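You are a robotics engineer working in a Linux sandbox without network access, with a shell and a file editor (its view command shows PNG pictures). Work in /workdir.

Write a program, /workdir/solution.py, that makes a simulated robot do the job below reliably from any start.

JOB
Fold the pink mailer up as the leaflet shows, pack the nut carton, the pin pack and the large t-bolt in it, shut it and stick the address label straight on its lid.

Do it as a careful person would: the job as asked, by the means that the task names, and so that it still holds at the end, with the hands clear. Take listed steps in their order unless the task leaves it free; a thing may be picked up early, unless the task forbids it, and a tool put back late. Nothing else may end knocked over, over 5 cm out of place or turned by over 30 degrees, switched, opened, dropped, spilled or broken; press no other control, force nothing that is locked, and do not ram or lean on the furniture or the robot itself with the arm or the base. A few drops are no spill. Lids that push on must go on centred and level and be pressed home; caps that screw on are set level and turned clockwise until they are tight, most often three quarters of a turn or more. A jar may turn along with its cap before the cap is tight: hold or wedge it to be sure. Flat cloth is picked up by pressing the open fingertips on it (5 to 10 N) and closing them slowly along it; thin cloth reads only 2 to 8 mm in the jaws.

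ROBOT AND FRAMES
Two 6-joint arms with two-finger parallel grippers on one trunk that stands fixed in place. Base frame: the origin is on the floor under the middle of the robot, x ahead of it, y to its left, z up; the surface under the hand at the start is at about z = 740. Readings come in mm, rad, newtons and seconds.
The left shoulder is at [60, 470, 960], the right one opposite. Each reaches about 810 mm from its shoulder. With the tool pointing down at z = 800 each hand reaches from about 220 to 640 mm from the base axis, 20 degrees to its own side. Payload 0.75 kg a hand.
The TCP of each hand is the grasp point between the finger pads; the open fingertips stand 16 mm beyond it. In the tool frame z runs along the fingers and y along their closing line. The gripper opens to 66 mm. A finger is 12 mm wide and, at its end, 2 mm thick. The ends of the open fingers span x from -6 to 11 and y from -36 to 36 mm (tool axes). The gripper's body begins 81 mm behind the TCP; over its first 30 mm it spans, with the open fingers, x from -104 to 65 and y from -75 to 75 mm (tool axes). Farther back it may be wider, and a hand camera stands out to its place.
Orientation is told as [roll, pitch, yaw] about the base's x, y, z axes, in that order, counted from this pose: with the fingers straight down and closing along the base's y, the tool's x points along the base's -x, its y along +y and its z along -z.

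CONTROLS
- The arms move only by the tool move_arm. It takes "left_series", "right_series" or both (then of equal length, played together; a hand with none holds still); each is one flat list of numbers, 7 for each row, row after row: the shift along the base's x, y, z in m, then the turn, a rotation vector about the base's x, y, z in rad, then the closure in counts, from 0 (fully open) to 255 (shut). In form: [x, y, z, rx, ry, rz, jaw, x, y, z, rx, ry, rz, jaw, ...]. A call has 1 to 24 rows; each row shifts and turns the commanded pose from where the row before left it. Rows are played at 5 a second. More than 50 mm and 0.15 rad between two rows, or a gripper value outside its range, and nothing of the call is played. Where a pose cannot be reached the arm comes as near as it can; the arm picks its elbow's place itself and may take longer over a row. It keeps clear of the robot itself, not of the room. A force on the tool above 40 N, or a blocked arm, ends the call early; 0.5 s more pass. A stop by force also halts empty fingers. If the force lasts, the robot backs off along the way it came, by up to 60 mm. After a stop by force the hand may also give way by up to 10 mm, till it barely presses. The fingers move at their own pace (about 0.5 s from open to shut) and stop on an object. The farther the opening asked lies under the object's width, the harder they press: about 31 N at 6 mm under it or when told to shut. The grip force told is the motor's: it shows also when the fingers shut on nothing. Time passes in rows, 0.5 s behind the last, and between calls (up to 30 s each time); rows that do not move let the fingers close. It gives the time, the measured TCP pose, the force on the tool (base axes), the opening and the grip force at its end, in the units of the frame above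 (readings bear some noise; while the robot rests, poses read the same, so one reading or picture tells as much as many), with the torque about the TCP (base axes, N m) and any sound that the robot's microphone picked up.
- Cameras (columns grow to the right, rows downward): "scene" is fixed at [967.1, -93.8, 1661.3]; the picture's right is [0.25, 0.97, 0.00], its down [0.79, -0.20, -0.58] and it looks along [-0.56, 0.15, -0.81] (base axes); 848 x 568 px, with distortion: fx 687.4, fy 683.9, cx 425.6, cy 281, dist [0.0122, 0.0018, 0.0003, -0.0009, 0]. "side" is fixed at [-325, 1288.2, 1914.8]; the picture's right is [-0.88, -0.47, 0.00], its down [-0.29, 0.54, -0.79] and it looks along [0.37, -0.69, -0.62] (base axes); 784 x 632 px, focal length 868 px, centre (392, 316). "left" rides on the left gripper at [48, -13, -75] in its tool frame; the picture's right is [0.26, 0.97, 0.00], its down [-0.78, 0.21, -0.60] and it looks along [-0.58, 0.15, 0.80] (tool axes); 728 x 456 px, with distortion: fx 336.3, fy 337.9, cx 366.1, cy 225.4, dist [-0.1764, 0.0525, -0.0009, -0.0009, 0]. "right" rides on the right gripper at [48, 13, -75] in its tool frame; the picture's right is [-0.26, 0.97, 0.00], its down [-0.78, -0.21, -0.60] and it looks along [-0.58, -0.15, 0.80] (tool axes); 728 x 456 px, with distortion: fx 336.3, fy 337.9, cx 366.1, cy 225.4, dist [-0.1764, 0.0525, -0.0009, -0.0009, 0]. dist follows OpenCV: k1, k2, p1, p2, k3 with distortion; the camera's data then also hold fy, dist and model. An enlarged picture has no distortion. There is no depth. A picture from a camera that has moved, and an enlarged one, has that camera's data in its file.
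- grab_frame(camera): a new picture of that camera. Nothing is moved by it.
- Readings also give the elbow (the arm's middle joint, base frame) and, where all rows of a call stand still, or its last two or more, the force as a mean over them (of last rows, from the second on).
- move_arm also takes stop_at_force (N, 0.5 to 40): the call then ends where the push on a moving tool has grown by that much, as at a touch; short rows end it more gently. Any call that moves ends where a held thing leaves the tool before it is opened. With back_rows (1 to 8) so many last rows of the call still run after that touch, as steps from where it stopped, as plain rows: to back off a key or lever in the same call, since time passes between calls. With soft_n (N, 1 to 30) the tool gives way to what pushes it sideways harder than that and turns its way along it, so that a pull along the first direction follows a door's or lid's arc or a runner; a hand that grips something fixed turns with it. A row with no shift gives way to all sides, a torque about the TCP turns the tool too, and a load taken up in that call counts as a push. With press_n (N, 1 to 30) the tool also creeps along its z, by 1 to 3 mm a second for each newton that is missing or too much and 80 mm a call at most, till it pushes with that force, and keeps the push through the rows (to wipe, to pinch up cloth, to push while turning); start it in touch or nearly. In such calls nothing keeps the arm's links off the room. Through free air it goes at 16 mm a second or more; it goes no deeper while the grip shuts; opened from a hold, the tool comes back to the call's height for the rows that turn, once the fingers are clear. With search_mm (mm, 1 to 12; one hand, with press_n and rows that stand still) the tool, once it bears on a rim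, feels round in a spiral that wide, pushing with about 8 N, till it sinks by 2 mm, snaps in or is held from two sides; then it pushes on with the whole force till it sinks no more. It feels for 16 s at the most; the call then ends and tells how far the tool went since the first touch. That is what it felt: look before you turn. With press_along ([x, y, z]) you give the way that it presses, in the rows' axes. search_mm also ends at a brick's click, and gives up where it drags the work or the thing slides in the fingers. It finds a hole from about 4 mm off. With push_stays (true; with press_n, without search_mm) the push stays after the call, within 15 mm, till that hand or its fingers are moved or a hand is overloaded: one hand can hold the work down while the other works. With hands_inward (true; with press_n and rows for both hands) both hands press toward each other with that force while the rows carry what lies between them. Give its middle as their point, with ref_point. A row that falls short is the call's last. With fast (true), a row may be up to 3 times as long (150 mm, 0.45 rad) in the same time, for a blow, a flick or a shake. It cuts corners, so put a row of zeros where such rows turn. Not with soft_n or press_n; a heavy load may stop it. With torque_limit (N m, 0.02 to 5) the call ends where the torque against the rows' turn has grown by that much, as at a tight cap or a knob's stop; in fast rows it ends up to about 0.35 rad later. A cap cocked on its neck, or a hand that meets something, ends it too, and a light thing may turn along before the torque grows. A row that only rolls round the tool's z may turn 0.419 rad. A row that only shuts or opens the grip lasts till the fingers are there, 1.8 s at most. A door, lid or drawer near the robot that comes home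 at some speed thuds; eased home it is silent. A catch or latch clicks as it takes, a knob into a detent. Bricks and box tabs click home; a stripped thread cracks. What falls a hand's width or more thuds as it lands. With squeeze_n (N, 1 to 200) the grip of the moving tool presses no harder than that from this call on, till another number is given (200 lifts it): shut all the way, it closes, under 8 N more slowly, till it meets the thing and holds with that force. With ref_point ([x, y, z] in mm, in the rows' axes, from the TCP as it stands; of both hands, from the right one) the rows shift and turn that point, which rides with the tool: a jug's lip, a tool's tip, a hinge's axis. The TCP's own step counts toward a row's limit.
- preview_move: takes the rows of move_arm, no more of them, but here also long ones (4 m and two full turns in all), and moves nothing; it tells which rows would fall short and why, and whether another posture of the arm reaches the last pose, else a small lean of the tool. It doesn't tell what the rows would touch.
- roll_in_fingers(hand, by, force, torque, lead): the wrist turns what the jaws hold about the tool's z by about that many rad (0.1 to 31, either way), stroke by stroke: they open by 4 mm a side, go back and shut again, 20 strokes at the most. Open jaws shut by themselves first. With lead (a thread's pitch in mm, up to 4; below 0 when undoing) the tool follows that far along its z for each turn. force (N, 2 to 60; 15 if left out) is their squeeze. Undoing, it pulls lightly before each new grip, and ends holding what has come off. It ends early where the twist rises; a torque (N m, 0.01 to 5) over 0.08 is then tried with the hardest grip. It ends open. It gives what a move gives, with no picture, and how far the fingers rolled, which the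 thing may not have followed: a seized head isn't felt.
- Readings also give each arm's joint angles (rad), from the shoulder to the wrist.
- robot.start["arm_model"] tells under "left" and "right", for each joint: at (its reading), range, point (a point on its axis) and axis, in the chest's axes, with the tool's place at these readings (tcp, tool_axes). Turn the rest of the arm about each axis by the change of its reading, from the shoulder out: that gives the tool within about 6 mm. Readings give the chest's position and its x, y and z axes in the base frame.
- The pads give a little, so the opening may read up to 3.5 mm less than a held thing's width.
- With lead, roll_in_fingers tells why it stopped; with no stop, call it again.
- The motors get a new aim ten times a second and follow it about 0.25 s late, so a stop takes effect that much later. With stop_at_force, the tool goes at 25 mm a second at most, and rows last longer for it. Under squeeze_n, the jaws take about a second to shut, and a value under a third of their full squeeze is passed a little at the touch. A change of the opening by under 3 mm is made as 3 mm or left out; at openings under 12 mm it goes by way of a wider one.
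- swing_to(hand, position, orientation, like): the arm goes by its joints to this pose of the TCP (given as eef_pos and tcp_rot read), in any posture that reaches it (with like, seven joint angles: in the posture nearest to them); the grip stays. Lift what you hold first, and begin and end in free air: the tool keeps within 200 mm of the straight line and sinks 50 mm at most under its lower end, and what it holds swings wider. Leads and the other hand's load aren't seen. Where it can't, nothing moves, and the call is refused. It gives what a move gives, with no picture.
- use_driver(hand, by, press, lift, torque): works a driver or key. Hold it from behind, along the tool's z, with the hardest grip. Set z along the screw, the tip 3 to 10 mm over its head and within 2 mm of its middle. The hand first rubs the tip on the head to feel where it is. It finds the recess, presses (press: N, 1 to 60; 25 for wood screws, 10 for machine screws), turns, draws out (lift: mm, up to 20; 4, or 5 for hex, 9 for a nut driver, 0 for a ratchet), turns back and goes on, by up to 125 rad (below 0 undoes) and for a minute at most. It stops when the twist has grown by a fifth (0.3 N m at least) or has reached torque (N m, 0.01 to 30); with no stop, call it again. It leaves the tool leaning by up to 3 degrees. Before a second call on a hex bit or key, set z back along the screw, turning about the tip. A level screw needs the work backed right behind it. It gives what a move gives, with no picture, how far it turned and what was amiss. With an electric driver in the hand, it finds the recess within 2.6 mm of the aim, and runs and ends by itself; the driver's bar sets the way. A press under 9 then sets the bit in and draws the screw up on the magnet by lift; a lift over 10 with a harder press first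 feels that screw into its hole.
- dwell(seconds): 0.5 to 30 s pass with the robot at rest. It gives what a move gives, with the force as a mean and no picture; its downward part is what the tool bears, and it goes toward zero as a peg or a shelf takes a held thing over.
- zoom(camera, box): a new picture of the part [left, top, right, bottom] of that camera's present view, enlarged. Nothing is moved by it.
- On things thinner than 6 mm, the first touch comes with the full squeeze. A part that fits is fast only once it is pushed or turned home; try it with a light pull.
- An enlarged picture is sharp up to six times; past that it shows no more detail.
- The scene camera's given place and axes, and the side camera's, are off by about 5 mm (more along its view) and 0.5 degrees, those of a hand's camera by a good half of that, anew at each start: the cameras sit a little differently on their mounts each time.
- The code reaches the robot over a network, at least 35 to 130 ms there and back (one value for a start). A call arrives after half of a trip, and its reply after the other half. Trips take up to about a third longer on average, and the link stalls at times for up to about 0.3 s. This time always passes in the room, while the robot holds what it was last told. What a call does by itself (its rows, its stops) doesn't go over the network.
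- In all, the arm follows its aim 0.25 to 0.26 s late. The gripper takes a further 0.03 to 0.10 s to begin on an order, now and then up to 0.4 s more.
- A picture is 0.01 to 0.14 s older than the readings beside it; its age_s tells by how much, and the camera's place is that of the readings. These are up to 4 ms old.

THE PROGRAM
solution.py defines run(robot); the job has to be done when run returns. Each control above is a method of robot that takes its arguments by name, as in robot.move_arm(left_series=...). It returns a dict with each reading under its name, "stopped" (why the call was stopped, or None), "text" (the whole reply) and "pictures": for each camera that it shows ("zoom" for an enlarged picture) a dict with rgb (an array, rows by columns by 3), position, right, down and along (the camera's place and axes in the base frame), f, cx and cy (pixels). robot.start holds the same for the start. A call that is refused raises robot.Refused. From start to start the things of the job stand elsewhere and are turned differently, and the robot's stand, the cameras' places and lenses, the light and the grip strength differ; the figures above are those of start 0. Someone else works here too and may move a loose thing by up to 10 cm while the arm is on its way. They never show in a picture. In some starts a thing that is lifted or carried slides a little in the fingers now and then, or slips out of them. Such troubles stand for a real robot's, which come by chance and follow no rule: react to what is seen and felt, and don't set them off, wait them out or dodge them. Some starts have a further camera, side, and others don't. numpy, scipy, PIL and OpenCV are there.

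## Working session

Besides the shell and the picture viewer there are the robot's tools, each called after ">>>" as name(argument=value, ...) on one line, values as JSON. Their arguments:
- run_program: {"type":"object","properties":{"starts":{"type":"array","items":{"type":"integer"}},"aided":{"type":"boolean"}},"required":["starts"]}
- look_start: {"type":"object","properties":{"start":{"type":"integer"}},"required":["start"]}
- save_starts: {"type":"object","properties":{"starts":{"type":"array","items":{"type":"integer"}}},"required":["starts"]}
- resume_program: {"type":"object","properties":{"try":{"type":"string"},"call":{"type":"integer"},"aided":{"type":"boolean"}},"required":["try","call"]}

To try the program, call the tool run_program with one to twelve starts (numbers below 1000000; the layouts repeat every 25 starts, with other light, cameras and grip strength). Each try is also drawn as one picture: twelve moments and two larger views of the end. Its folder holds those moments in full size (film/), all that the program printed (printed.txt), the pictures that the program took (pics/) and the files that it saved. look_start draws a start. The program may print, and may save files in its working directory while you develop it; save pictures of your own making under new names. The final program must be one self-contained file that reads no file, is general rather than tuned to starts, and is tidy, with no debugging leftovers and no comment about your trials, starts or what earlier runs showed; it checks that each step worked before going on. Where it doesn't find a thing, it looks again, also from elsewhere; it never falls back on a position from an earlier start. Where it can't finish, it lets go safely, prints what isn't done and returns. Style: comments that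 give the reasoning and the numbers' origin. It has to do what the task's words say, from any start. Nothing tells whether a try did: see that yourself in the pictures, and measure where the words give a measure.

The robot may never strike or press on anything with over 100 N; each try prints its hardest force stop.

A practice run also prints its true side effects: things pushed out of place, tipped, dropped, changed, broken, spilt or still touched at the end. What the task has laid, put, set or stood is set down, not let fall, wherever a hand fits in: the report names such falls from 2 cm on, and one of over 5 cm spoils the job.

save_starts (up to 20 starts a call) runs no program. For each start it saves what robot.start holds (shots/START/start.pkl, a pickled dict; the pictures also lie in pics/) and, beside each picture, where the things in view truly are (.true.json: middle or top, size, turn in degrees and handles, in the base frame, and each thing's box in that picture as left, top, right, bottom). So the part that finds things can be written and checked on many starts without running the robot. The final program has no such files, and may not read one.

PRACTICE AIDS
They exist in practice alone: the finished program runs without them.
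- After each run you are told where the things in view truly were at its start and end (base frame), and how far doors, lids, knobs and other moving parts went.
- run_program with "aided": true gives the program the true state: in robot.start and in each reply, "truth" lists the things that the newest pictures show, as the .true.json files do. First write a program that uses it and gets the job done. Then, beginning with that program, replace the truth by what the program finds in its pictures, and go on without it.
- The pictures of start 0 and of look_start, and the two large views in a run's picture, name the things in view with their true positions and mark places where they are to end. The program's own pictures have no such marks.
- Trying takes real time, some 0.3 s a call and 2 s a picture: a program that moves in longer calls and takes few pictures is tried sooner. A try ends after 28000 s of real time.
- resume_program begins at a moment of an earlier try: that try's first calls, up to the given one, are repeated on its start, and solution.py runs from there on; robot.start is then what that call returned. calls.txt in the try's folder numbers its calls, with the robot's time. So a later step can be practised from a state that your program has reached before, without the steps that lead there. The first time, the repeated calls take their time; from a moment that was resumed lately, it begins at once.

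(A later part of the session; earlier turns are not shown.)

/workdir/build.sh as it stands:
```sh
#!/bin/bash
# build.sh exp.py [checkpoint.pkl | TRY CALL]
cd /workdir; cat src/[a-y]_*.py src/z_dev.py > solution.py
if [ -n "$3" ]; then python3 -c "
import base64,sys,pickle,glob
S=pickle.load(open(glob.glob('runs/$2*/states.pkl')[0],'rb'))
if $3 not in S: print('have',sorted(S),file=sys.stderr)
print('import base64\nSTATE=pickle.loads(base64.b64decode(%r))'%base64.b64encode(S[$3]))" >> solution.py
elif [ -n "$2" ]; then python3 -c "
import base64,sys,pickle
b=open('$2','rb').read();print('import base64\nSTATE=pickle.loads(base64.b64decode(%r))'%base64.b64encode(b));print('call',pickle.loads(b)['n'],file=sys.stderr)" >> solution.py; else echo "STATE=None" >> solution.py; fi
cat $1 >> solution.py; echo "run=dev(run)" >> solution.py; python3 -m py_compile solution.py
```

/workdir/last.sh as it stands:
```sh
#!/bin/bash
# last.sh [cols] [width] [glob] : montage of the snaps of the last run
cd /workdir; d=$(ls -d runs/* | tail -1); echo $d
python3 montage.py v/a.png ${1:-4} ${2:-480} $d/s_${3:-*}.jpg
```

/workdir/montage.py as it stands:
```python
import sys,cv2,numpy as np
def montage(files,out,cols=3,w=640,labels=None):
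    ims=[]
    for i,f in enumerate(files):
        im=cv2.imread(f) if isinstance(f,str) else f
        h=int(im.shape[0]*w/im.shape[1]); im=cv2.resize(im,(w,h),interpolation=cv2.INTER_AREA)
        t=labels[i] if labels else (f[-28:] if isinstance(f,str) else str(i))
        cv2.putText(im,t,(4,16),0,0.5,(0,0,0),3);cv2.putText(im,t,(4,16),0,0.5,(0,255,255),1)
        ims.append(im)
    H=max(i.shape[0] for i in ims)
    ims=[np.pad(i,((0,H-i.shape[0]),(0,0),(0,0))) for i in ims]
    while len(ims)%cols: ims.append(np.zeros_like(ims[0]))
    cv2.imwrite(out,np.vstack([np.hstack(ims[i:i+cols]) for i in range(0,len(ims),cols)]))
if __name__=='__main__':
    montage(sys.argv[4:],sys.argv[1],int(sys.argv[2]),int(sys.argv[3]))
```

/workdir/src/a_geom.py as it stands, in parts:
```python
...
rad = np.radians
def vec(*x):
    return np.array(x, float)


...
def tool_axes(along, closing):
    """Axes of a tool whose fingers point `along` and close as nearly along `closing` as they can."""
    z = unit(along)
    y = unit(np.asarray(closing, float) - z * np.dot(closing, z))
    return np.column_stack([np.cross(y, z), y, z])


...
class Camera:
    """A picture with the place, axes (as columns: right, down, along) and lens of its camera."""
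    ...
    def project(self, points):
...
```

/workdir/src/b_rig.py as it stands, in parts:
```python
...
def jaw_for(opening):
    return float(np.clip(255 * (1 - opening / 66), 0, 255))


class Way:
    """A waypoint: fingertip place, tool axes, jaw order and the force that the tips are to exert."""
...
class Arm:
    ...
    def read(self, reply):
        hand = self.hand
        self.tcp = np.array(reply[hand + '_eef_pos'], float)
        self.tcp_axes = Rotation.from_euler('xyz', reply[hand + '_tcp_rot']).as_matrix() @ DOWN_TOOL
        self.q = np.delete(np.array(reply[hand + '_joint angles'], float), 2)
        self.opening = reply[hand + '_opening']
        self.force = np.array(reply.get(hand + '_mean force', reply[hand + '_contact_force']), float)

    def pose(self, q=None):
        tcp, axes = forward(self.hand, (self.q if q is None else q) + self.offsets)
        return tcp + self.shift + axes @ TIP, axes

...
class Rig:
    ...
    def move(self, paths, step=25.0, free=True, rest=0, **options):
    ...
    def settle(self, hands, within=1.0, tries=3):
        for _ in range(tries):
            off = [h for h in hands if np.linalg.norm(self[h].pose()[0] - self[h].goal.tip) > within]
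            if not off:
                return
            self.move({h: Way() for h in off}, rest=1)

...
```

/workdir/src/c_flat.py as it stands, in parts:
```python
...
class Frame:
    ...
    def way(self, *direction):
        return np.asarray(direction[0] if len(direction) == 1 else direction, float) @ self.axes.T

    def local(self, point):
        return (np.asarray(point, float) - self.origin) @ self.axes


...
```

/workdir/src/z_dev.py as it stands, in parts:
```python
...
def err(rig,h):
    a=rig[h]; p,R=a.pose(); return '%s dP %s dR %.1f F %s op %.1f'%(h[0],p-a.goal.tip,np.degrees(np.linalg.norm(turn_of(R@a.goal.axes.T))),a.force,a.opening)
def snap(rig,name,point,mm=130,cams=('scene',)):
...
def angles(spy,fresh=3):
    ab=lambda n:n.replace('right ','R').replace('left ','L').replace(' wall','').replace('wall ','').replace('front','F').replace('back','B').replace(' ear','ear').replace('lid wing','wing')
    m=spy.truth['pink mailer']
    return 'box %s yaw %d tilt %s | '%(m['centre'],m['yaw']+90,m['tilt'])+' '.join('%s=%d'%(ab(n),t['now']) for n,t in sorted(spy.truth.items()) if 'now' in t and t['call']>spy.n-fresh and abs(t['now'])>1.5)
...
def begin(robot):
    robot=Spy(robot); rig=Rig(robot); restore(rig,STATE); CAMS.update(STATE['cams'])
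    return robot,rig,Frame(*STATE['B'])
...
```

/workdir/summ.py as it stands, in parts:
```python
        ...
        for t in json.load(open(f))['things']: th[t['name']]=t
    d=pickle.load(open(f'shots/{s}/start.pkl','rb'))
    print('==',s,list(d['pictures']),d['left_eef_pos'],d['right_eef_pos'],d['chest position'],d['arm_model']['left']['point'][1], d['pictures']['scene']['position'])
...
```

```bash
cd /workdir && head -12 runs/014_start0/printed.txt | cut -c1-300; ./last.sh 4 480 "0[34]*"
```

```text
t30 [-79.3 124.6  22.3] l dP [-0.9 -0.5 -1.7] dR 1.7 F [-0.2 11.  -0.4] op 35.6 box [360.0, 1.0, 741.0] yaw -3 tilt 0 | LFear=27 27.1 0
rel [-79.3 150.8  25.3] l dP [-1.2  0.7  0.4] dR 0.3 F [ 3.1 -6.1 -3.3] op 34.3 box [360.0, 1.0, 741.0] yaw -3 tilt 0 | LFear=8 8.1 0
   ! call 44 stopped in row 6 (left hand): the force on the tool passed its limit at 42 N (the readings are from after the stop); the commanded pose is now the mea
p45 [-76.3 139.4   2.4] l dP [0. 0. 0.] dR 0.0 F [ 1.9 -3.6 -1.2] op 0.0 box [360.0, 1.0, 741.0] yaw -3 tilt 0 | LFear=10 10.4 0
rel [-81.  150.1   2.3] l dP [-2.7  5.2 -2.7] dR 0.8 F [ 1.2 -2.3  3.1] op 0.0 box [360.0, 1.0, 741.0] yaw -3 tilt 0 | LFear=10 10.4 0
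   ! call 48 stopped in row 4 (left hand): the force on the tool passed its limit at 56 N (the readings are from after the stop); the commanded pose is now the mea
p60 [-80.2 147.5   3.2] l dP [0. 0. 0.] dR 0.0 F [-0.5 -1.5  1.2] op 0.0 box [360.0, 1.0, 741.0] yaw -3 tilt 0 | LFear=10 10.4 0
rel [-81.5 145.8   2.5] l dP [-3.4  1.  -2.5] dR 0.7 F [ 1.2 -3.2  4.2] op 0.0 box [360.0, 1.0, 741.0] yaw -3 tilt 0 | LFear=7 7.7 0
   ! call 52 stopped in row 5 (left hand): the force on the tool passed its limit at 50 N (the readings are from after the stop); the commanded pose is now the mea
p90 [-80.4 144.2   3.3] l dP [0. 0. 0.] dR 0.0 F [ 0.2 -1.8  1.1] op 0.0 box [360.0, 1.0, 741.0] yaw -3 tilt 0 | LFear=7 7.7 0
rel [-80.3 146.7   3. ] l dP [-2.2  1.8 -2. ] dR 0.5 F [ 1.1 -2.5  3.1] op 0.0 box [360.0, 1.0, 741.0] yaw -3 tilt 0 | LFear=7 7.7 0
   ! call 56 stopped in row 5 (left hand): the force on the tool passed its limit at 57 N (the readings are from after the stop); the commanded pose is now the mea
runs/014_start0
```

View /workdir/v/a.png

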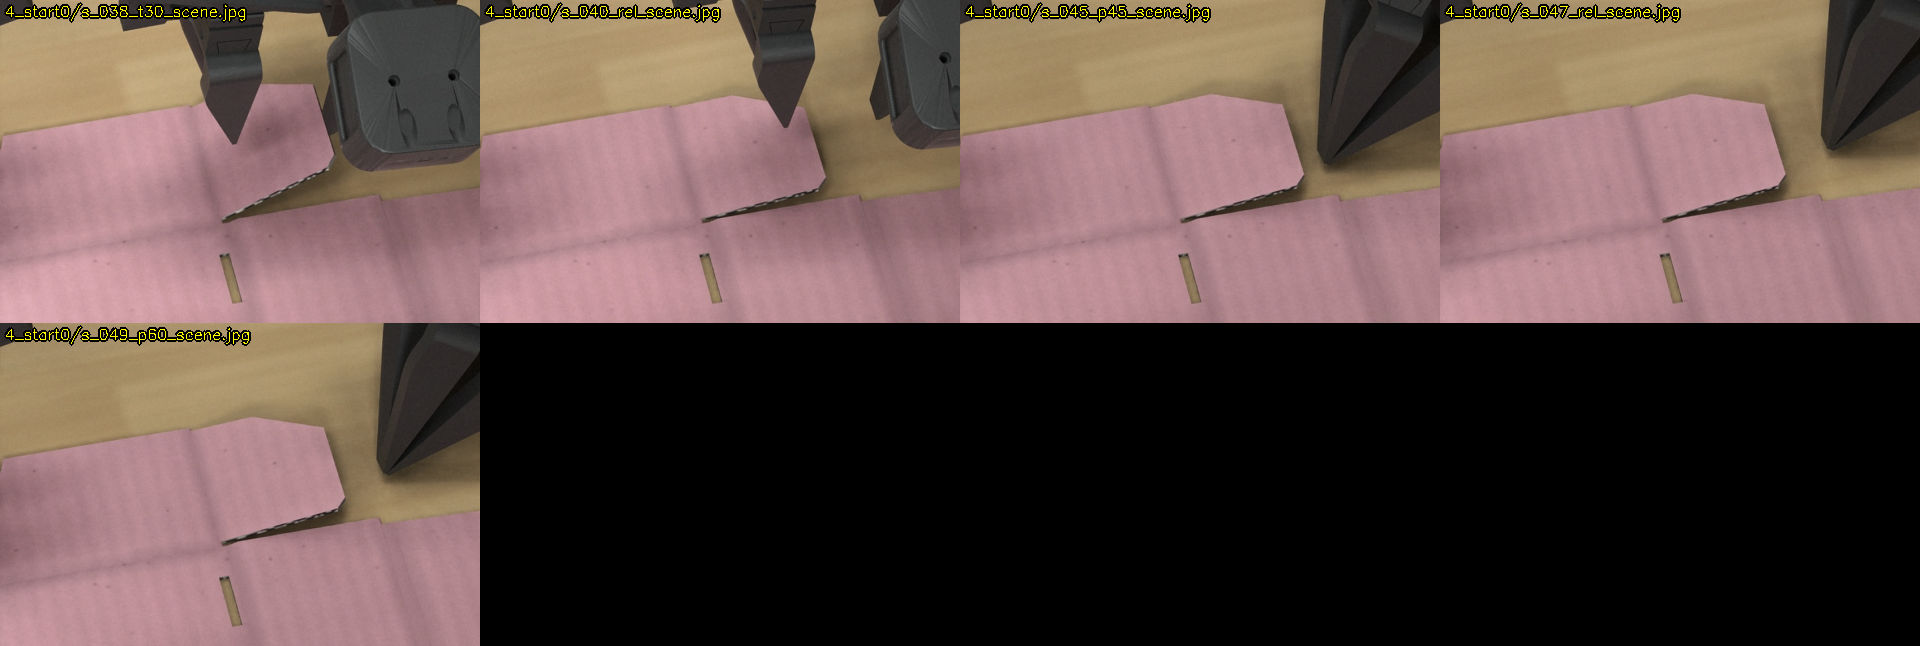

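```bash
cd /workdir
cat > e12.py <<'E'
def run(robot):
    robot,rig,B=begin(robot)
    h='left';a=rig[h]; lean=.12; op=34
    R=tool_axes(B.way(0,-np.sin(lean),-np.cos(lean)),B.way(0,1,0))
    U=-78;V=83.7-1
    at=lambda v,z,j=None,**k: Way(B(U,v,z)-R@vec(0,op/2,0),R,jaw_for(op if j is None else j),**k)
    arc=lambda r,t:(V+r*np.cos(rad(t)),.8+r*np.sin(rad(t)))
    def rep(n,pic=True):
        snap(rig,n,B(U,V,10),60,('scene',)); t=robot.truth['left front ear']
        print(n,B.local(a.pose()[0]+a.pose()[1]@vec(0,a.opening/2,0)),err(rig,h),angles(robot,1),t['now'],t['call']-robot.n)
    rig.move({h:[at(*arc(47,t),push=f*B.way(0,-np.cos(rad(t)),-np.sin(rad(t)))) for t,f in ((35,6),(40,5),(45,3))]},step=5,free=False);rep('t45')
    rig.move({h:[at(150,35)]},step=8);rep('rel')
    op=0;lean=.45;R=tool_axes(B.way(0,-np.sin(lean),-np.cos(lean)),B.way(0,1,0))
    rig.move({h:at(150,20)});rig.move({h:at(145,7)},step=8);rig.settle([h],.6)
    for t in(50,70,90,120,150,172):
        rig.move({h:[at(145,7),at(124,7),at(*arc(40,15))]+[at(*arc(40,x)) for x in np.arange(30,t+1,5)]},step=6,free=False,rest=1);rep('p%d'%t)
        rig.move({h:[at(*arc(42,x)) for x in np.arange(t,20,-20)]+[at(145,9)]},step=12);rep('rel')
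    robot.dwell(seconds=20);rep('20s')
E
./build.sh e12.py 014 38
```

```text
(no output)
```

>>> resume_program(try="014_start0", call=38, aided=true)

```text
start 0: the program ran to its end; ended at 130 s after 38 calls; force stops 0; side effects: parcel front is still touched; picture: runs/015_start0/film.png
truly, at the start (base frame, mm): pink mailer middle [361.0, 2.0, 741.0], turned -93.0 degrees; nut carton middle [427.0, 401.0, 760.0], turned 60.0 degrees; pink mailer inside top [365.0, 2.0, 742.0], turned -93.0 degrees; pin pack middle [395.0, 338.0, 761.0], turned 60.0 degrees; large t-bolt middle [462.0, 461.0, 760.0], turned 60.0 degrees; address label middle [299.0, -318.0, 815.0], turned -76.0 degrees; pink mailer front wall middle [279.0, 7.0, 741.0], turned to 0.0 degrees (shut 90.0, open 0.0); pink mailer right outer wall middle [355.0, -112.0, 741.0], turned to -0.0 degrees (shut 90.0, open 0.0); pink mailer back wall middle [444.0, -2.0, 741.0], turned to -0.0 degrees (shut 90.0, open 0.0); pink mailer right front ear middle [275.0, -100.0, 741.0], turned to -0.0 degrees (shut 90.0, open 0.0); pink mailer right wall top middle [353.0, -144.0, 741.0], turned to 0.0 degrees (shut 90.0, open 0.0); pink mailer right back ear middle [436.0, -108.0, 741.0], turned to 0.0 degrees (shut 90.0, open 0.0); pink mailer right inner wall middle [352.0, -174.0, 741.0], turned to 0.0 degrees (shut 90.0, open 0.0); pink mailer left outer wall middle [367.0, 117.0, 741.0], turned to -0.0 degrees (shut 90.0, open 0.0); pink mailer left front ear middle [286.0, 113.0, 741.0], turned to -0.0 degrees (shut 90.0, open 0.0); pink mailer left back ear middle [447.0, 105.0, 741.0], turned to 0.0 degrees (shut 90.0, open 0.0)
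truly, at the end (base frame, mm): pink mailer middle [360.0, 0.0, 741.0], turned -93.0 degrees; nut carton middle [427.0, 401.0, 760.0], turned 60.0 degrees; pink mailer inside top [364.0, 0.0, 742.0], turned -93.0 degrees; pin pack middle [395.0, 338.0, 761.0], turned 60.0 degrees; large t-bolt middle [462.0, 461.0, 760.0], turned 60.0 degrees; address label middle [299.0, -318.0, 815.0], turned -76.0 degrees; pink mailer front wall middle [278.0, 4.0, 741.0], turned to -0.0 degrees (shut 90.0, open 0.0); pink mailer left wall top middle [367.0, 146.0, 741.0], turned to -0.0 degrees (shut 90.0, open 0.0); pink mailer left front ear middle [283.0, 87.0, 764.0], turned to 91.8 degrees (shut 90.0, open 0.0); pink mailer left inner wall middle [369.0, 177.0, 741.0], turned to -0.0 degrees (shut 90.0, open 0.0); pink mailer left outer wall middle [366.0, 115.0, 741.0], turned to 0.0 degrees (shut 90.0, open 0.0); pink mailer right front ear middle [274.0, -102.0, 741.0], turned to 0.0 degrees (shut 90.0, open 0.0); pink mailer right outer wall middle [355.0, -115.0, 741.0], turned to 0.0 degrees (shut 90.0, open 0.0); pink mailer right wall top middle [353.0, -146.0, 741.0], turned to -0.0 degrees (shut 90.0, open 0.0); pink mailer back wall middle [443.0, -4.0, 741.0], turned to -0.0 degrees (shut 90.0, open 0.0); pink mailer left back ear middle [446.0, 103.0, 741.0], turned to 0.0 degrees (shut 90.0, open 0.0)
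truly, parts that move: pink mailer front wall turns from 90 (shut) to 0 (open) degrees: 0 at the start, 0 to 0 on the way, -0 at the end; pink mailer right outer wall turns from 90 (shut) to 0 (open) degrees: -0 at the start, -0 to -0 on the way, 0 at the end; pink mailer back wall turns from 90 (shut) to 0 (open) degrees: -0 at the start, -0 to -0 on the way, -0 at the end; pink mailer right front ear turns from 90 (shut) to 0 (open) degrees: -0 at the start, -0 to -0 on the way, 0 at the end; pink mailer right wall top turns from 90 (shut) to 0 (open) degrees: 0 at the start, 0 to 0 on the way, -0 at the end; pink mailer right back ear turns from 90 (shut) to 0 (open) degrees: 0 at the start, 0 to 0 on the way, 0 at the end; pink mailer right inner wall turns from 90 (shut) to 0 (open) degrees: 0 at the start, 0 to 0 on the way, -0 at the end; pink mailer left outer wall turns from 90 (shut) to 0 (open) degrees: -0 at the start, -0 to -0 on the way, 0 at the end
t45 [-85.3 109.9  32.6] l dP [-7.7 -5.7 -1.3] dR 0.7 F [ 0.5  1.1 -4.3] op 34.3 box [360.0, 1.0, 741.0] yaw -3 tilt 0 | LFear=8 8.9 0
rel [-77.9 151.2  35.7] l dP [0.1 1.  0.8] dR 0.4 F [ 3.9 -5.6 -2.7] op 34.3 box [360.0, 1.0, 741.0] yaw -3 tilt 0 | LFear=8 8.9 0
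p50 [-74.1 109.8  35.8] l dP [3.9 1.2 4.4] dR 0.5 F [-1.8  3.6  0.3] op 0.0 box [360.0, 0.0, 741.0] yaw -3 tilt 0 | LFear=56 56.1 0
rel [-79.8 146.3   7. ] l dP [-1.7  1.4 -2. ] dR 0.3 F [ 1.2 -2.   1.8] op 0.0 box [360.0, 0.0, 741.0] yaw -3 tilt 0 | LFear=25 25.4 0
p70 [-75.5  96.8  38. ] l dP [ 2.5  0.3 -0.3] dR 0.3 F [-1.1  3.7 -2.3] op 0.0 box [360.0, 0.0, 741.0] yaw -3 tilt 0 | LFear=71 71.7 0
rel [-78.2 145.7   7.8] l dP [-0.2  0.7 -1.2] dR 0.2 F [ 0.9 -1.1  2.8] op 0.0 box [360.0, 0.0, 741.0] yaw -3 tilt 0 | LFear=34 34.6 0
p90 [-75.8  83.7  39. ] l dP [ 2.3  0.9 -1.8] dR 0.4 F [-2.4  5.6  2.3] op 0.0 box [360.0, 0.0, 741.0] yaw -3 tilt 0 | LFear=88 88.7 0
rel [-79.5 144.9   7.9] l dP [-1.5 -0.  -1.1] dR 0.2 F [ 0.1 -2.2  3.3] op 0.0 box [360.0, 0.0, 741.0] yaw -3 tilt 0 | LFear=43 43.8 0
p120 [-73.8  63.9  33.8] l dP [ 4.3  1.  -1.7] dR 0.3 F [-2.8  6.   2.6] op 0.0 box [360.0, 0.0, 741.0] yaw -3 tilt 0 | LFear=119 119.4 0
rel [-77.3 145.7   8.7] l dP [ 0.7  0.7 -0.3] dR 0.2 F [ 1.4 -2.3  2.4] op 0.0 box [360.0, 0.0, 741.0] yaw -3 tilt 0 | LFear=61 61.4 0
p150 [-73.9  47.6  19.2] l dP [ 4.  -0.7 -1.6] dR 0.4 F [-3.9  4.9  2.7] op 0.0 box [360.0, 0.0, 741.0] yaw -3 tilt 0 | LFear=152 152.5 0
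rel [-77.8 143.6   8.8] l dP [ 0.1 -1.4 -0.2] dR 0.2 F [ 0.6 -1.5  1.2] op 0.0 box [360.0, 0.0, 741.0] yaw -3 tilt 0 | LFear=79 79.0 0
p172 [-74.2  44.3   7. ] l dP [ 3.8  0.8 -0.7] dR 0.4 F [-3.6  8.9  9. ] op 0.0 box [360.0, 0.0, 741.0] yaw -3 tilt 0 | LFear=172 172.0 0
rel [-78.6 145.5   8.1] l dP [-0.5  0.5 -0.9] dR 0.1 F [ 1.1 -2.3  2.4] op 0.0 box [360.0, 0.0, 741.0] yaw -3 tilt 0 | LFear=91 91.8 0
20s [-78.6 145.5   8.1] l dP [-0.5  0.5 -0.9] dR 0.1 F [ 1.1 -2.3  2.4] op 0.0 box [360.0, 0.0, 741.0] yaw -3 tilt 0 | LFear=91 91.8 0
last call 76
```

```bash
cd /workdir
cat > e13.py <<'E'
def run(robot):
    robot,rig,B=begin(robot)
    h='left';a=rig[h]
    U=-78;V=83.7-2
    op=0;lean=0;R=tool_axes(B.way(0,-np.sin(lean),-np.cos(lean)),B.way(0,1,0))
    at=lambda v,z,j=None,**k: Way(B(U,v,z)-R@vec(0,op/2,0),R,jaw_for(op if j is None else j),**k)
    arc=lambda r,t:(V+r*np.cos(rad(t)),.8+r*np.sin(rad(t)))
    def rep(n,pic=True):
        snap(rig,n,B(U,V,10),60,('scene',)); t=robot.truth['left front ear']
        print(n,B.local(a.pose()[0]+a.pose()[1]@vec(0,a.opening/2,0)),err(rig,h),angles(robot,1),t['now'],t['call']-robot.n)
    rig.move({h:[at(130,70),at(*arc(65,115))]})
    for t in(70,40,8):
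        rig.move({h:[at(*arc(40,115))]+[at(*arc(40,x)) for x in np.linspace(110,t,10)]},step=8,free=False,rest=1);rep('p%d'%t)
        rig.move({h:[at(*arc(40,x)) for x in np.linspace(t,115,5)]},step=12);rep('rel')
    rig.move({h:[at(*arc(65,115)),at(130,70)]})
    lean=.45;R=tool_axes(B.way(0,-np.sin(lean),-np.cos(lean)),B.way(0,1,0))
    rig.move({h:[at(150,30),at(145,8)]});rig.settle([h])
    for t in(90,120):
        rig.move({h:[at(145,8),at(124,8),at(*arc(40,15))]+[at(*arc(40,x)) for x in np.arange(30,t+1,5)]},step=6,free=False,rest=1);rep('p%d'%t)
        rig.move({h:[at(*arc(42,x)) for x in np.arange(t,20,-20)]+[at(145,9)]},step=12);rep('rel')
E
./build.sh e13.py 015 76
```

```text
(no output)
```

>>> resume_program(try="015_start0", call=76, aided=true)

```text
start 0: the program ran to its end; ended at 173 s after 27 calls; force stops 1, the hardest at 40 N; side effects: parcel left front ear is still touched; picture: runs/016_start0/film.png
truly, at the start (base frame, mm): pink mailer middle [361.0, 2.0, 741.0], turned -93.0 degrees; nut carton middle [427.0, 401.0, 760.0], turned 60.0 degrees; pink mailer inside top [365.0, 2.0, 742.0], turned -93.0 degrees; pin pack middle [395.0, 338.0, 761.0], turned 60.0 degrees; large t-bolt middle [462.0, 461.0, 760.0], turned 60.0 degrees; address label middle [299.0, -318.0, 815.0], turned -76.0 degrees; pink mailer front wall middle [279.0, 7.0, 741.0], turned to 0.0 degrees (shut 90.0, open 0.0); pink mailer right outer wall middle [355.0, -112.0, 741.0], turned to -0.0 degrees (shut 90.0, open 0.0); pink mailer back wall middle [444.0, -2.0, 741.0], turned to -0.0 degrees (shut 90.0, open 0.0); pink mailer right front ear middle [275.0, -100.0, 741.0], turned to -0.0 degrees (shut 90.0, open 0.0); pink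 mailer right wall top middle [353.0, -144.0, 741.0], turned to 0.0 degrees (shut 90.0, open 0.0); pink mailer right back ear middle [436.0, -108.0, 741.0], turned to 0.0 degrees (shut 90.0, open 0.0); pink mailer right inner wall middle [352.0, -174.0, 741.0], turned to 0.0 degrees (shut 90.0, open 0.0); pink mailer left outer wall middle [367.0, 117.0, 741.0], turned to -0.0 degrees (shut 90.0, open 0.0); pink mailer left front ear middle [286.0, 113.0, 741.0], turned to -0.0 degrees (shut 90.0, open 0.0); pink mailer left back ear middle [447.0, 105.0, 741.0], turned to 0.0 degrees (shut 90.0, open 0.0)
truly, at the end (base frame, mm): pink mailer middle [361.0, 28.0, 741.0], turned -106.0 degrees; nut carton middle [427.0, 401.0, 760.0], turned 60.0 degrees; pink mailer inside top [365.0, 27.0, 742.0], turned -106.0 degrees; pin pack middle [395.0, 338.0, 761.0], turned 60.0 degrees; large t-bolt middle [462.0, 461.0, 760.0], turned 60.0 degrees; address label middle [299.0, -318.0, 815.0], turned -76.0 degrees; pink mailer left front ear middle [312.0, 152.0, 746.0], turned to 12.9 degrees (shut 90.0, open 0.0); pink mailer right front ear middle [255.0, -53.0, 741.0], turned to 0.1 degrees (shut 90.0, open 0.0); pink mailer front wall middle [282.0, 50.0, 741.0], turned to -0.0 degrees (shut 90.0, open 0.0); pink mailer right outer wall middle [330.0, -83.0, 741.0], turned to -0.0 degrees (shut 90.0, open 0.0); pink mailer left outer wall middle [393.0, 138.0, 741.0], turned to -0.0 degrees (shut 90.0, open 0.0); pink mailer right wall top middle [322.0, -113.0, 741.0], turned to 0.0 degrees (shut 90.0, open 0.0); pink mailer left wall top middle [401.0, 169.0, 741.0], turned to 0.0 degrees (shut 90.0, open 0.0); pink mailer left inner wall middle [409.0, 198.0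, 741.0], turned to 0.0 degrees (shut 90.0, open 0.0); pink mailer right inner wall middle [313.0, -143.0, 741.0], turned to 0.0 degrees (shut 90.0, open 0.0); pink mailer right back ear middle [410.0, -97.0, 741.0], turned to 0.0 degrees (shut 90.0, open 0.0)
truly, parts that move: pink mailer front wall turns from 90 (shut) to 0 (open) degrees: 0 at the start, 0 to 0.1 on the way, -0 at the end; pink mailer right outer wall turns from 90 (shut) to 0 (open) degrees: -0 at the start, -0 to -0 on the way, -0 at the end; pink mailer back wall turns from 90 (shut) to 0 (open) degrees: -0 at the start, -0.1 to -0 on the way, -0 at the end; pink mailer right front ear turns from 90 (shut) to 0 (open) degrees: -0 at the start, -0 to 0.1 on the way, 0.1 at the end; pink mailer right wall top turns from 90 (shut) to 0 (open) degrees: 0 at the start, 0 to 0 on the way, 0 at the end; pink mailer right back ear turns from 90 (shut) to 0 (open) degrees: 0 at the start, 0 to 0 on the way, 0 at the end; pink mailer right inner wall turns from 90 (shut) to 0 (open) degrees: 0 at the start, 0 to 0 on the way, 0 at the end; pink mailer left outer wall turns from 90 (shut) to 0 (open) degrees: -0 at the start, -0 to -0 on the way, -0 at the end
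p70 [-79.   93.9  38.4] l dP [-1.1 -1.4  0. ] dR 0.5 F [ 3.5 -7.6 -2.8] op 0.0 box [360.0, 0.0, 741.0] yaw -3 tilt 0 | LFear=66 66.7 0
   ! call 80 stopped in row 5 (left hand): the force on the tool passed its limit at 40 N (the readings are from after the stop) (hand on the other arm); the comma
rel [-64.8  80.3  43. ] l dP [0. 0. 0.] dR 0.0 F [-0.2  1.   1.8] op 0.0 box [364.0, -5.0, 741.0] yaw -3 tilt 0 | LFear=71 71.8 0
p40 [-80.8 112.9  24.2] l dP [-2.8  0.7 -2.3] dR 0.3 F [ 2.3 -5.  -1.6] op 0.0 box [366.0, -7.0, 741.0] yaw -3 tilt 0 | LFear=29 29.3 0
rel [-69.8  78.8  38.9] l dP [ 8.9 13.5  1.8] dR 1.3 F [-7.7 27.1 12.7] op 0.0 box [373.0, -12.0, 741.0] yaw -4 tilt 0 | LFear=60 60.7 0
p8 [-85.2 114.    3.9] l dP [-7.5 -6.9 -2.5] dR 0.6 F [ 0.7 -1.5  3.2] op 0.0 box [367.0, -7.0, 741.0] yaw -3 tilt 0 | LFear=1 1.9 0
rel [-69.6  76.6  37. ] l dP [ 9.  11.4 -0.1] dR 0.9 F [-9.2 34.6 15. ] op 0.0 box [378.0, -17.0, 741.0] yaw -5 tilt 0 | LFear=32 32.9 0
   ! call 90 left hand out of reach, approached as far as the arm can: row 1 (row 1: the arm would meet the other arm; short by 20.0 mm and 0.017 rad)
p90 [-76.4  81.3  36.5] l dP [ 1.6 -0.5 -4.3] dR 0.2 F [-4.1  5.1  1.9] op 0.0 box [367.0, 13.0, 741.0] yaw -12 tilt 0 | LFear=30 30.9 0
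rel [-78.1 143.4   6.4] l dP [-0.2 -1.6 -2.6] dR 0.3 F [ 0.3 -2.3  2.9] op 0.0 box [362.0, 24.0, 741.0] yaw -15 tilt 0 | LFear=7 7.8 0
p120 [-75.   62.1  32.6] l dP [ 3.   0.2 -2.8] dR 0.5 F [-2.8  5.   2.3] op 0.0 box [364.0, 22.0, 741.0] yaw -14 tilt 0 | LFear=30 30.9 0
rel [-79.2 144.4   8. ] l dP [-1.2 -0.5 -1. ] dR 0.2 F [ 0.8 -1.4  2.9] op 0.0 box [361.0, 28.0, 741.0] yaw -16 tilt 0 | LFear=13 13.3 0
last call 103
```

```bash
cd /workdir
cat > summ2.py <<'E'
import json,glob,numpy as np
for s in range(25):
    T={}
    for f in glob.glob(f'shots/{s}/pics/*.true.json'):
        for t in json.load(open(f))['things']: T[t['name']]=t
    m=T['pink mailer'];y=np.radians(m['yaw']+90);R=np.array([[np.cos(y),np.sin(y)],[-np.sin(y),np.cos(y)]])
    o=f"{s:2d} xy {m['centre'][0]:.0f} {m['centre'][1]:5.0f} yaw {m['yaw']+90:4.0f} side {len(glob.glob(f'shots/{s}/pics/*side.png'))}"
    for n in('nut carton','address label'):
        if n in T:
            p=R@(np.array(T[n]['centre'][:2])-m['centre'][:2]); o+=f" | {n[:3]} xy {T[n]['centre'][0]:.0f} {T[n]['centre'][1]:.0f} uv {p[0]:5.0f} {p[1]:5.0f} yaw {T[n]['yaw']-m['yaw']-90:5.0f}"
    print(o)
E
python3 summ2.py
cat > top.py <<'E'
import sys,pickle,numpy as np,cv2
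exec(open('src/a_geom.py').read())
ims=[]
for s in map(int,sys.argv[1:]):
    st=pickle.load(open(f'shots/{s}/start.pkl','rb'));c=Camera(st['pictures']['scene'])
    X,Y=np.meshgrid(np.arange(900,0,-3.),np.arange(660,-660,-3.),indexing='ij')
    im=cv2.remap(c.rgb,*c.project(np.stack([X,Y,0*X+740],-1)).astype('f4').transpose(2,0,1),1)[...,::-1].copy()
    for x in range(100,900,100): cv2.line(im,(0,(900-x)//3),(8,(900-x)//3),(0,255,0))
    cv2.line(im,(220,0),(220,300),(0,255,0));cv2.putText(im,str(s),(10,20),0,.7,(0,255,255),2);ims.append(im)
while len(ims)%4: ims.append(0*ims[0])
cv2.imwrite('v/a.png',np.vstack([np.hstack(ims[i:i+4]) for i in range(0,len(ims),4)]))
E
python3 top.py $(seq 0 23)
```

```text
 0 xy 361     2 yaw   -3 side 1 | nut xy 427 401 uv    45   402 yaw    63 | add xy 299 -318 uv   -45  -323 yaw   -73
 1 xy 387  -165 yaw  -18 side 1 | nut xy 470 222 uv   -41   394 yaw     8 | add xy 389 -475 uv    98  -294 yaw   -43
 2 xy 322   -67 yaw   -6 side 1 | nut xy 432 294 uv    72   371 yaw  -100 | add xy 340 -422 uv    55  -351 yaw   -65
 3 xy 322   -52 yaw  -17 side 1 | nut xy 311 297 uv  -113   331 yaw   134 | add xy 319 -446 uv   112  -378 yaw   -55
 4 xy 317   -29 yaw  -22 side 1 | nut xy 356 415 uv  -130   426 yaw   111 | add xy 339 -353 uv   142  -292 yaw   -76
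 5 xy 291  -154 yaw    2 side 1 | nut xy 361 239 uv    84   390 yaw  -182 | add xy 335 -541 uv    30  -388 yaw   -84
 6 xy 299  -116 yaw   -3 side 1 | nut xy 310 271 uv    -9   387 yaw     7 | add xy 338 -461 uv    57  -342 yaw   -48
 7 xy 298   -80 yaw   14 side 1 | nut xy 430 344 uv   231   379 yaw    62 | add xy 389 -389 uv    14  -322 yaw  -109
 8 xy 359  -187 yaw   22 side 1 | nut xy 444 263 uv   247   385 yaw     8 | add xy 446 -447 uv   -17  -274 yaw   -87
 9 xy 304   -67 yaw   23 side 1 | nut xy 425 367 uv   281   352 yaw   -77 | add xy 359 -374 uv   -69  -304 yaw   -86
10 xy 319   -91 yaw   -3 side 1 | nut xy 342 288 uv     3   380 yaw   -33 | add xy 307 -372 uv     3  -281 yaw  -112
11 xy 344  -124 yaw  -16 side 1 | nut xy 425 282 uv   -34   413 yaw    21 | add xy 344 -365 uv    66  -232 yaw  -101
12 xy 284   -31 yaw  -13 side 1 | nut xy 331 397 uv   -50   428 yaw   101 | add xy 255 -354 uv    44  -321 yaw   -50
13 xy 262  -201 yaw  -11 side 1 | nut xy 395 197 uv    55   416 yaw   149 | add xy 323 -430 uv   104  -213 yaw  -111
14 xy 426  -172 yaw   -6 side 1 | nut xy 490 168 uv    28   345 yaw   -88 | add xy 495 -450 uv    98  -269 yaw  -106
15 xy 352   -41 yaw  -29 side 1 | nut xy 427 406 uv  -151   427 yaw  -149 | add xy 348 -353 uv   148  -275 yaw   -68
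16 xy 337   -76 yaw  -28 side 1 | nut xy 310 369 uv  -233   380 yaw   179 | add xy 394 -382 uv   194  -243 yaw   -42
17 xy 354  -163 yaw    0 side 1 | nut xy 392 186 uv    38   349 yaw  -155 | add xy 427 -358 uv    73  -195 yaw  -119
18 xy 300  -208 yaw   -8 side 1 | nut xy 313 134 uv   -35   340 yaw  -160 | add xy 334 -487 uv    72  -272 yaw  -103
19 xy 316  -175 yaw    2 side 1 | nut xy 370 306 uv    71   479 yaw   147 | add xy 361 -422 uv    36  -248 yaw  -127
20 xy 248   -30 yaw  -33 side 1 | nut xy 280 325 uv  -167   315 yaw   -88 | add xy 326 -346 uv   238  -223 yaw   -79
21 xy 356  -166 yaw   -2 side 1 | nut xy 391 230 uv    21   397 yaw    64 | add xy 444 -365 uv    95  -196 yaw  -117
22 xy 351   -74 yaw  -48 side 1 | nut xy 360 272 uv  -251   238 yaw  -127 | add xy 324 -391 uv   218  -232 yaw   -74
23 xy 338   102 yaw   19 side 1 | nut xy 362 415 uv   125   288 yaw    92 | add xy 320 -327 uv  -157  -400 yaw   -99
24 xy 325  -203 yaw  -27 side 1 | nut xy 419 157 uv   -80   363 yaw   201 | add xy 399 -450 uv   178  -186 yaw   -98
```

View /workdir/v/a.png

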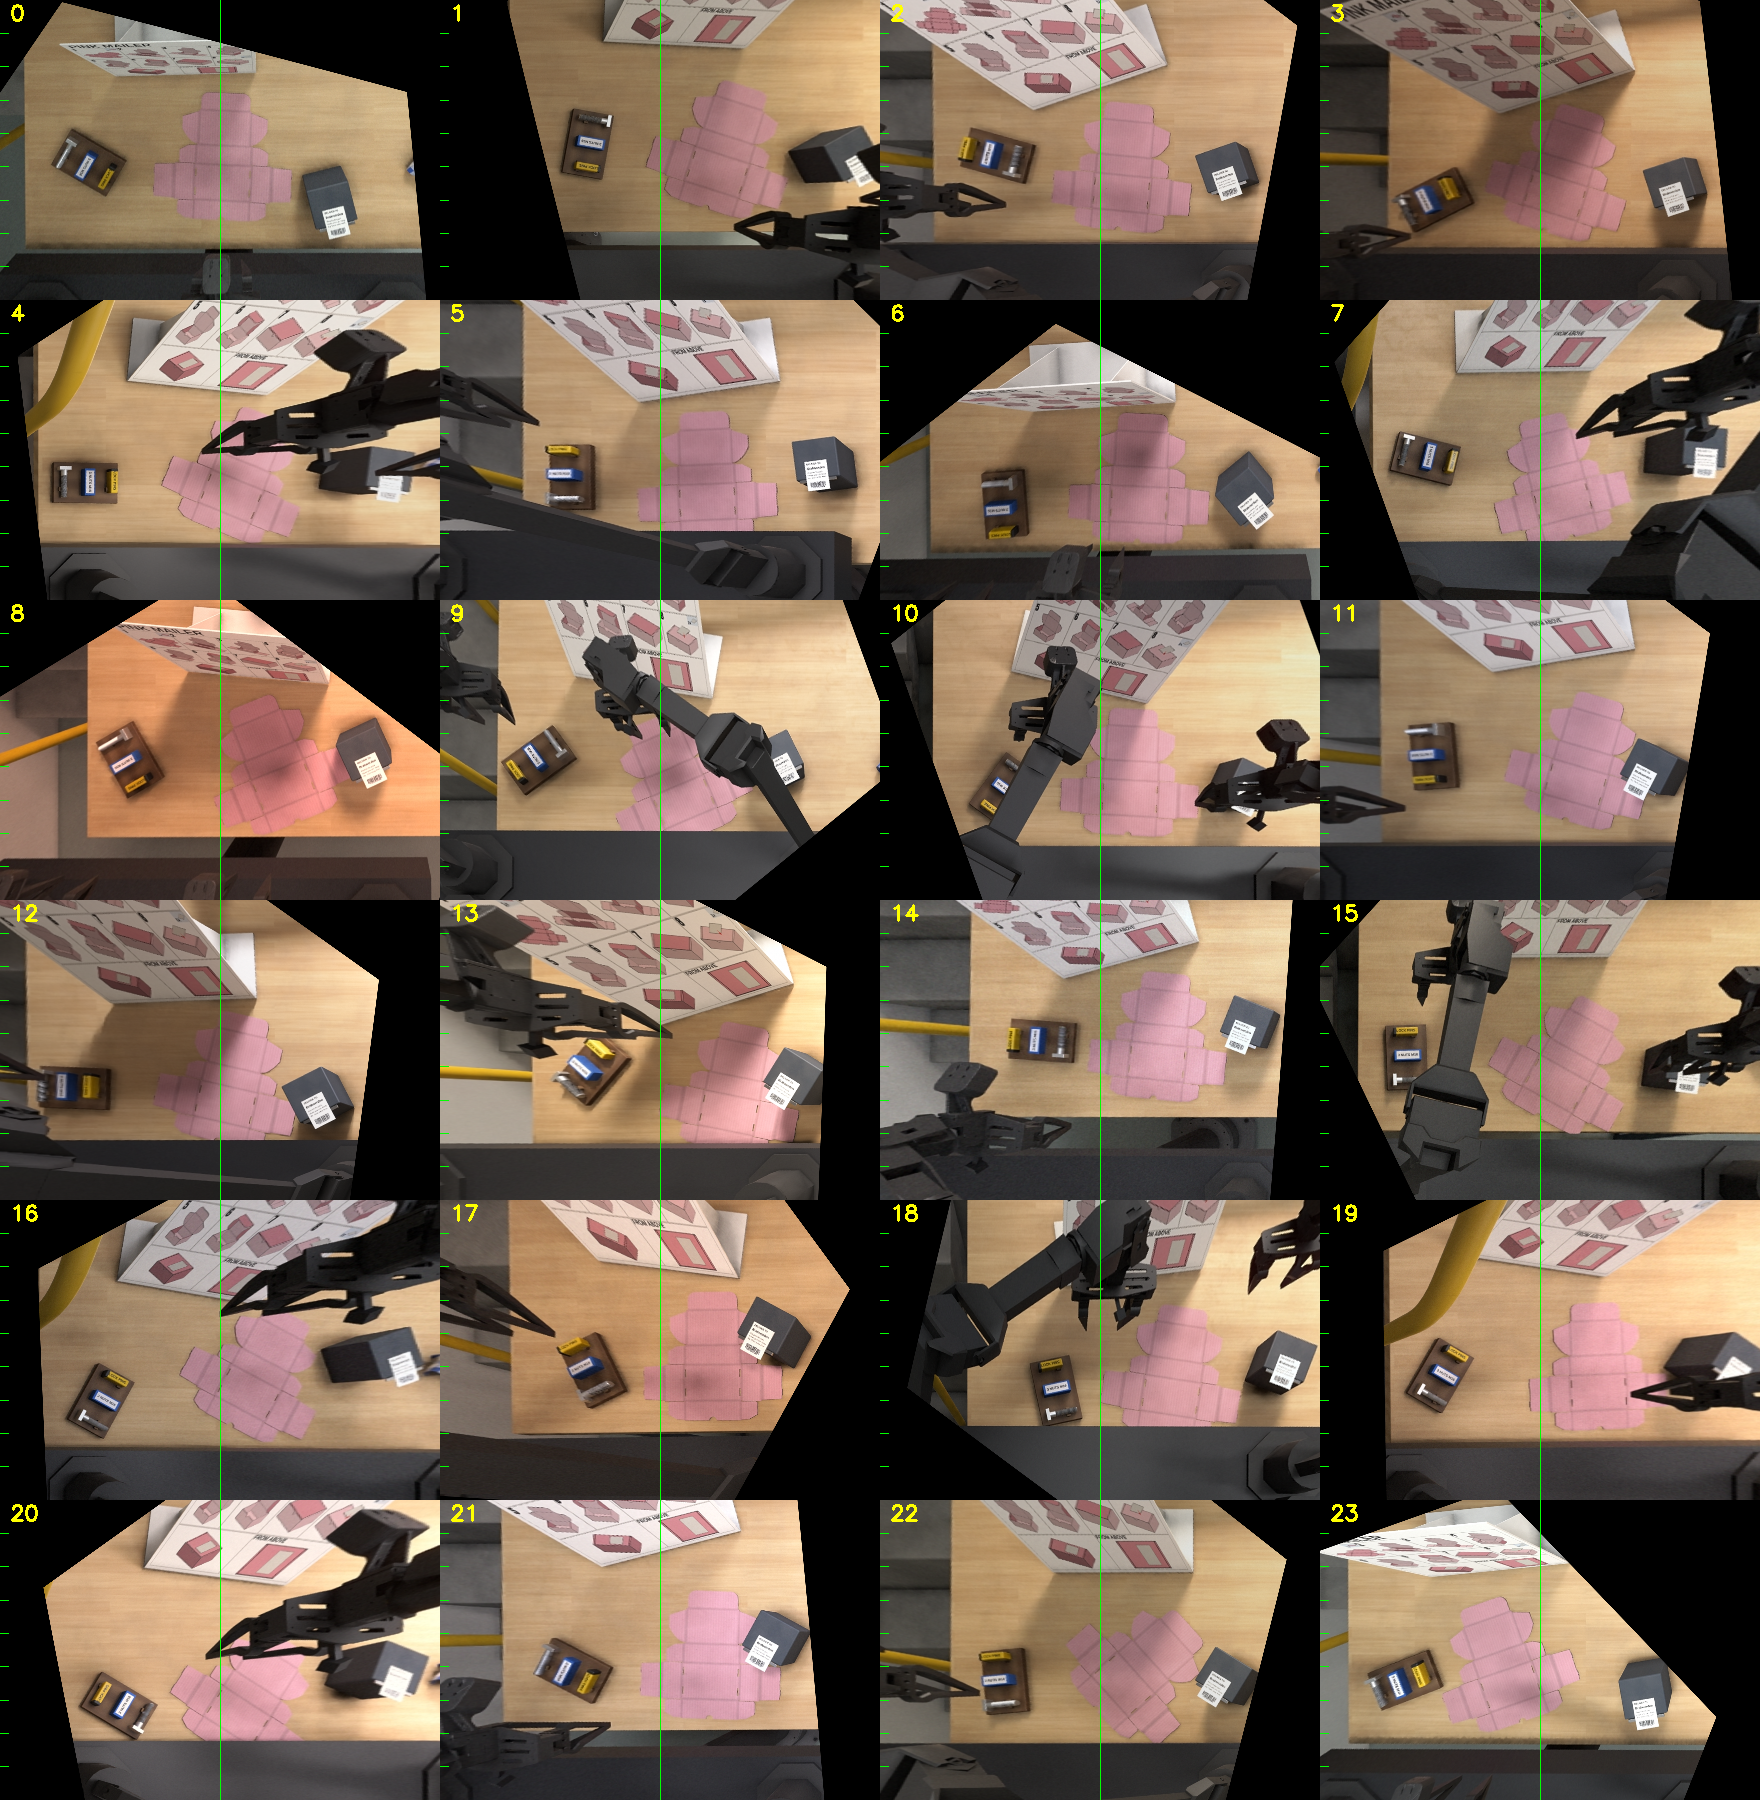

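```bash
cd /workdir
cat > ov.py <<'E'
import sys,pickle,numpy as np,cv2,itertools
exec(open('src/a_geom.py').read())
lo=vec(*map(float,sys.argv[1].split(',')));hi=vec(*map(float,sys.argv[2].split(',')))
ims=[]
for s,n in((0,'scene'),(0,'side'),(8,'scene'),(14,'side')):
    c=Camera(pickle.load(open(f'shots/{s}/start.pkl','rb'))['pictures'][n]);im=((c.rgb[...,::-1]/255.)**.55*255).astype('u1').copy()
    P=[np.where(k,hi,lo) for k in itertools.product((0,1),repeat=3)]
    for a,b in itertools.combinations(P,2):
        if (a!=b).sum()==1:
            cv2.polylines(im,[c.project(np.linspace(a,b,20)).astype('i4')],False,(0,0,255))
    ims.append(cv2.resize(im,(850,620)))
cv2.imwrite('v/a.png',np.vstack([np.hstack(ims[:2]),np.hstack(ims[2:])]))
E
python3 ov.py -100,-590,790 170,590,833
```

```text
(no output)
```

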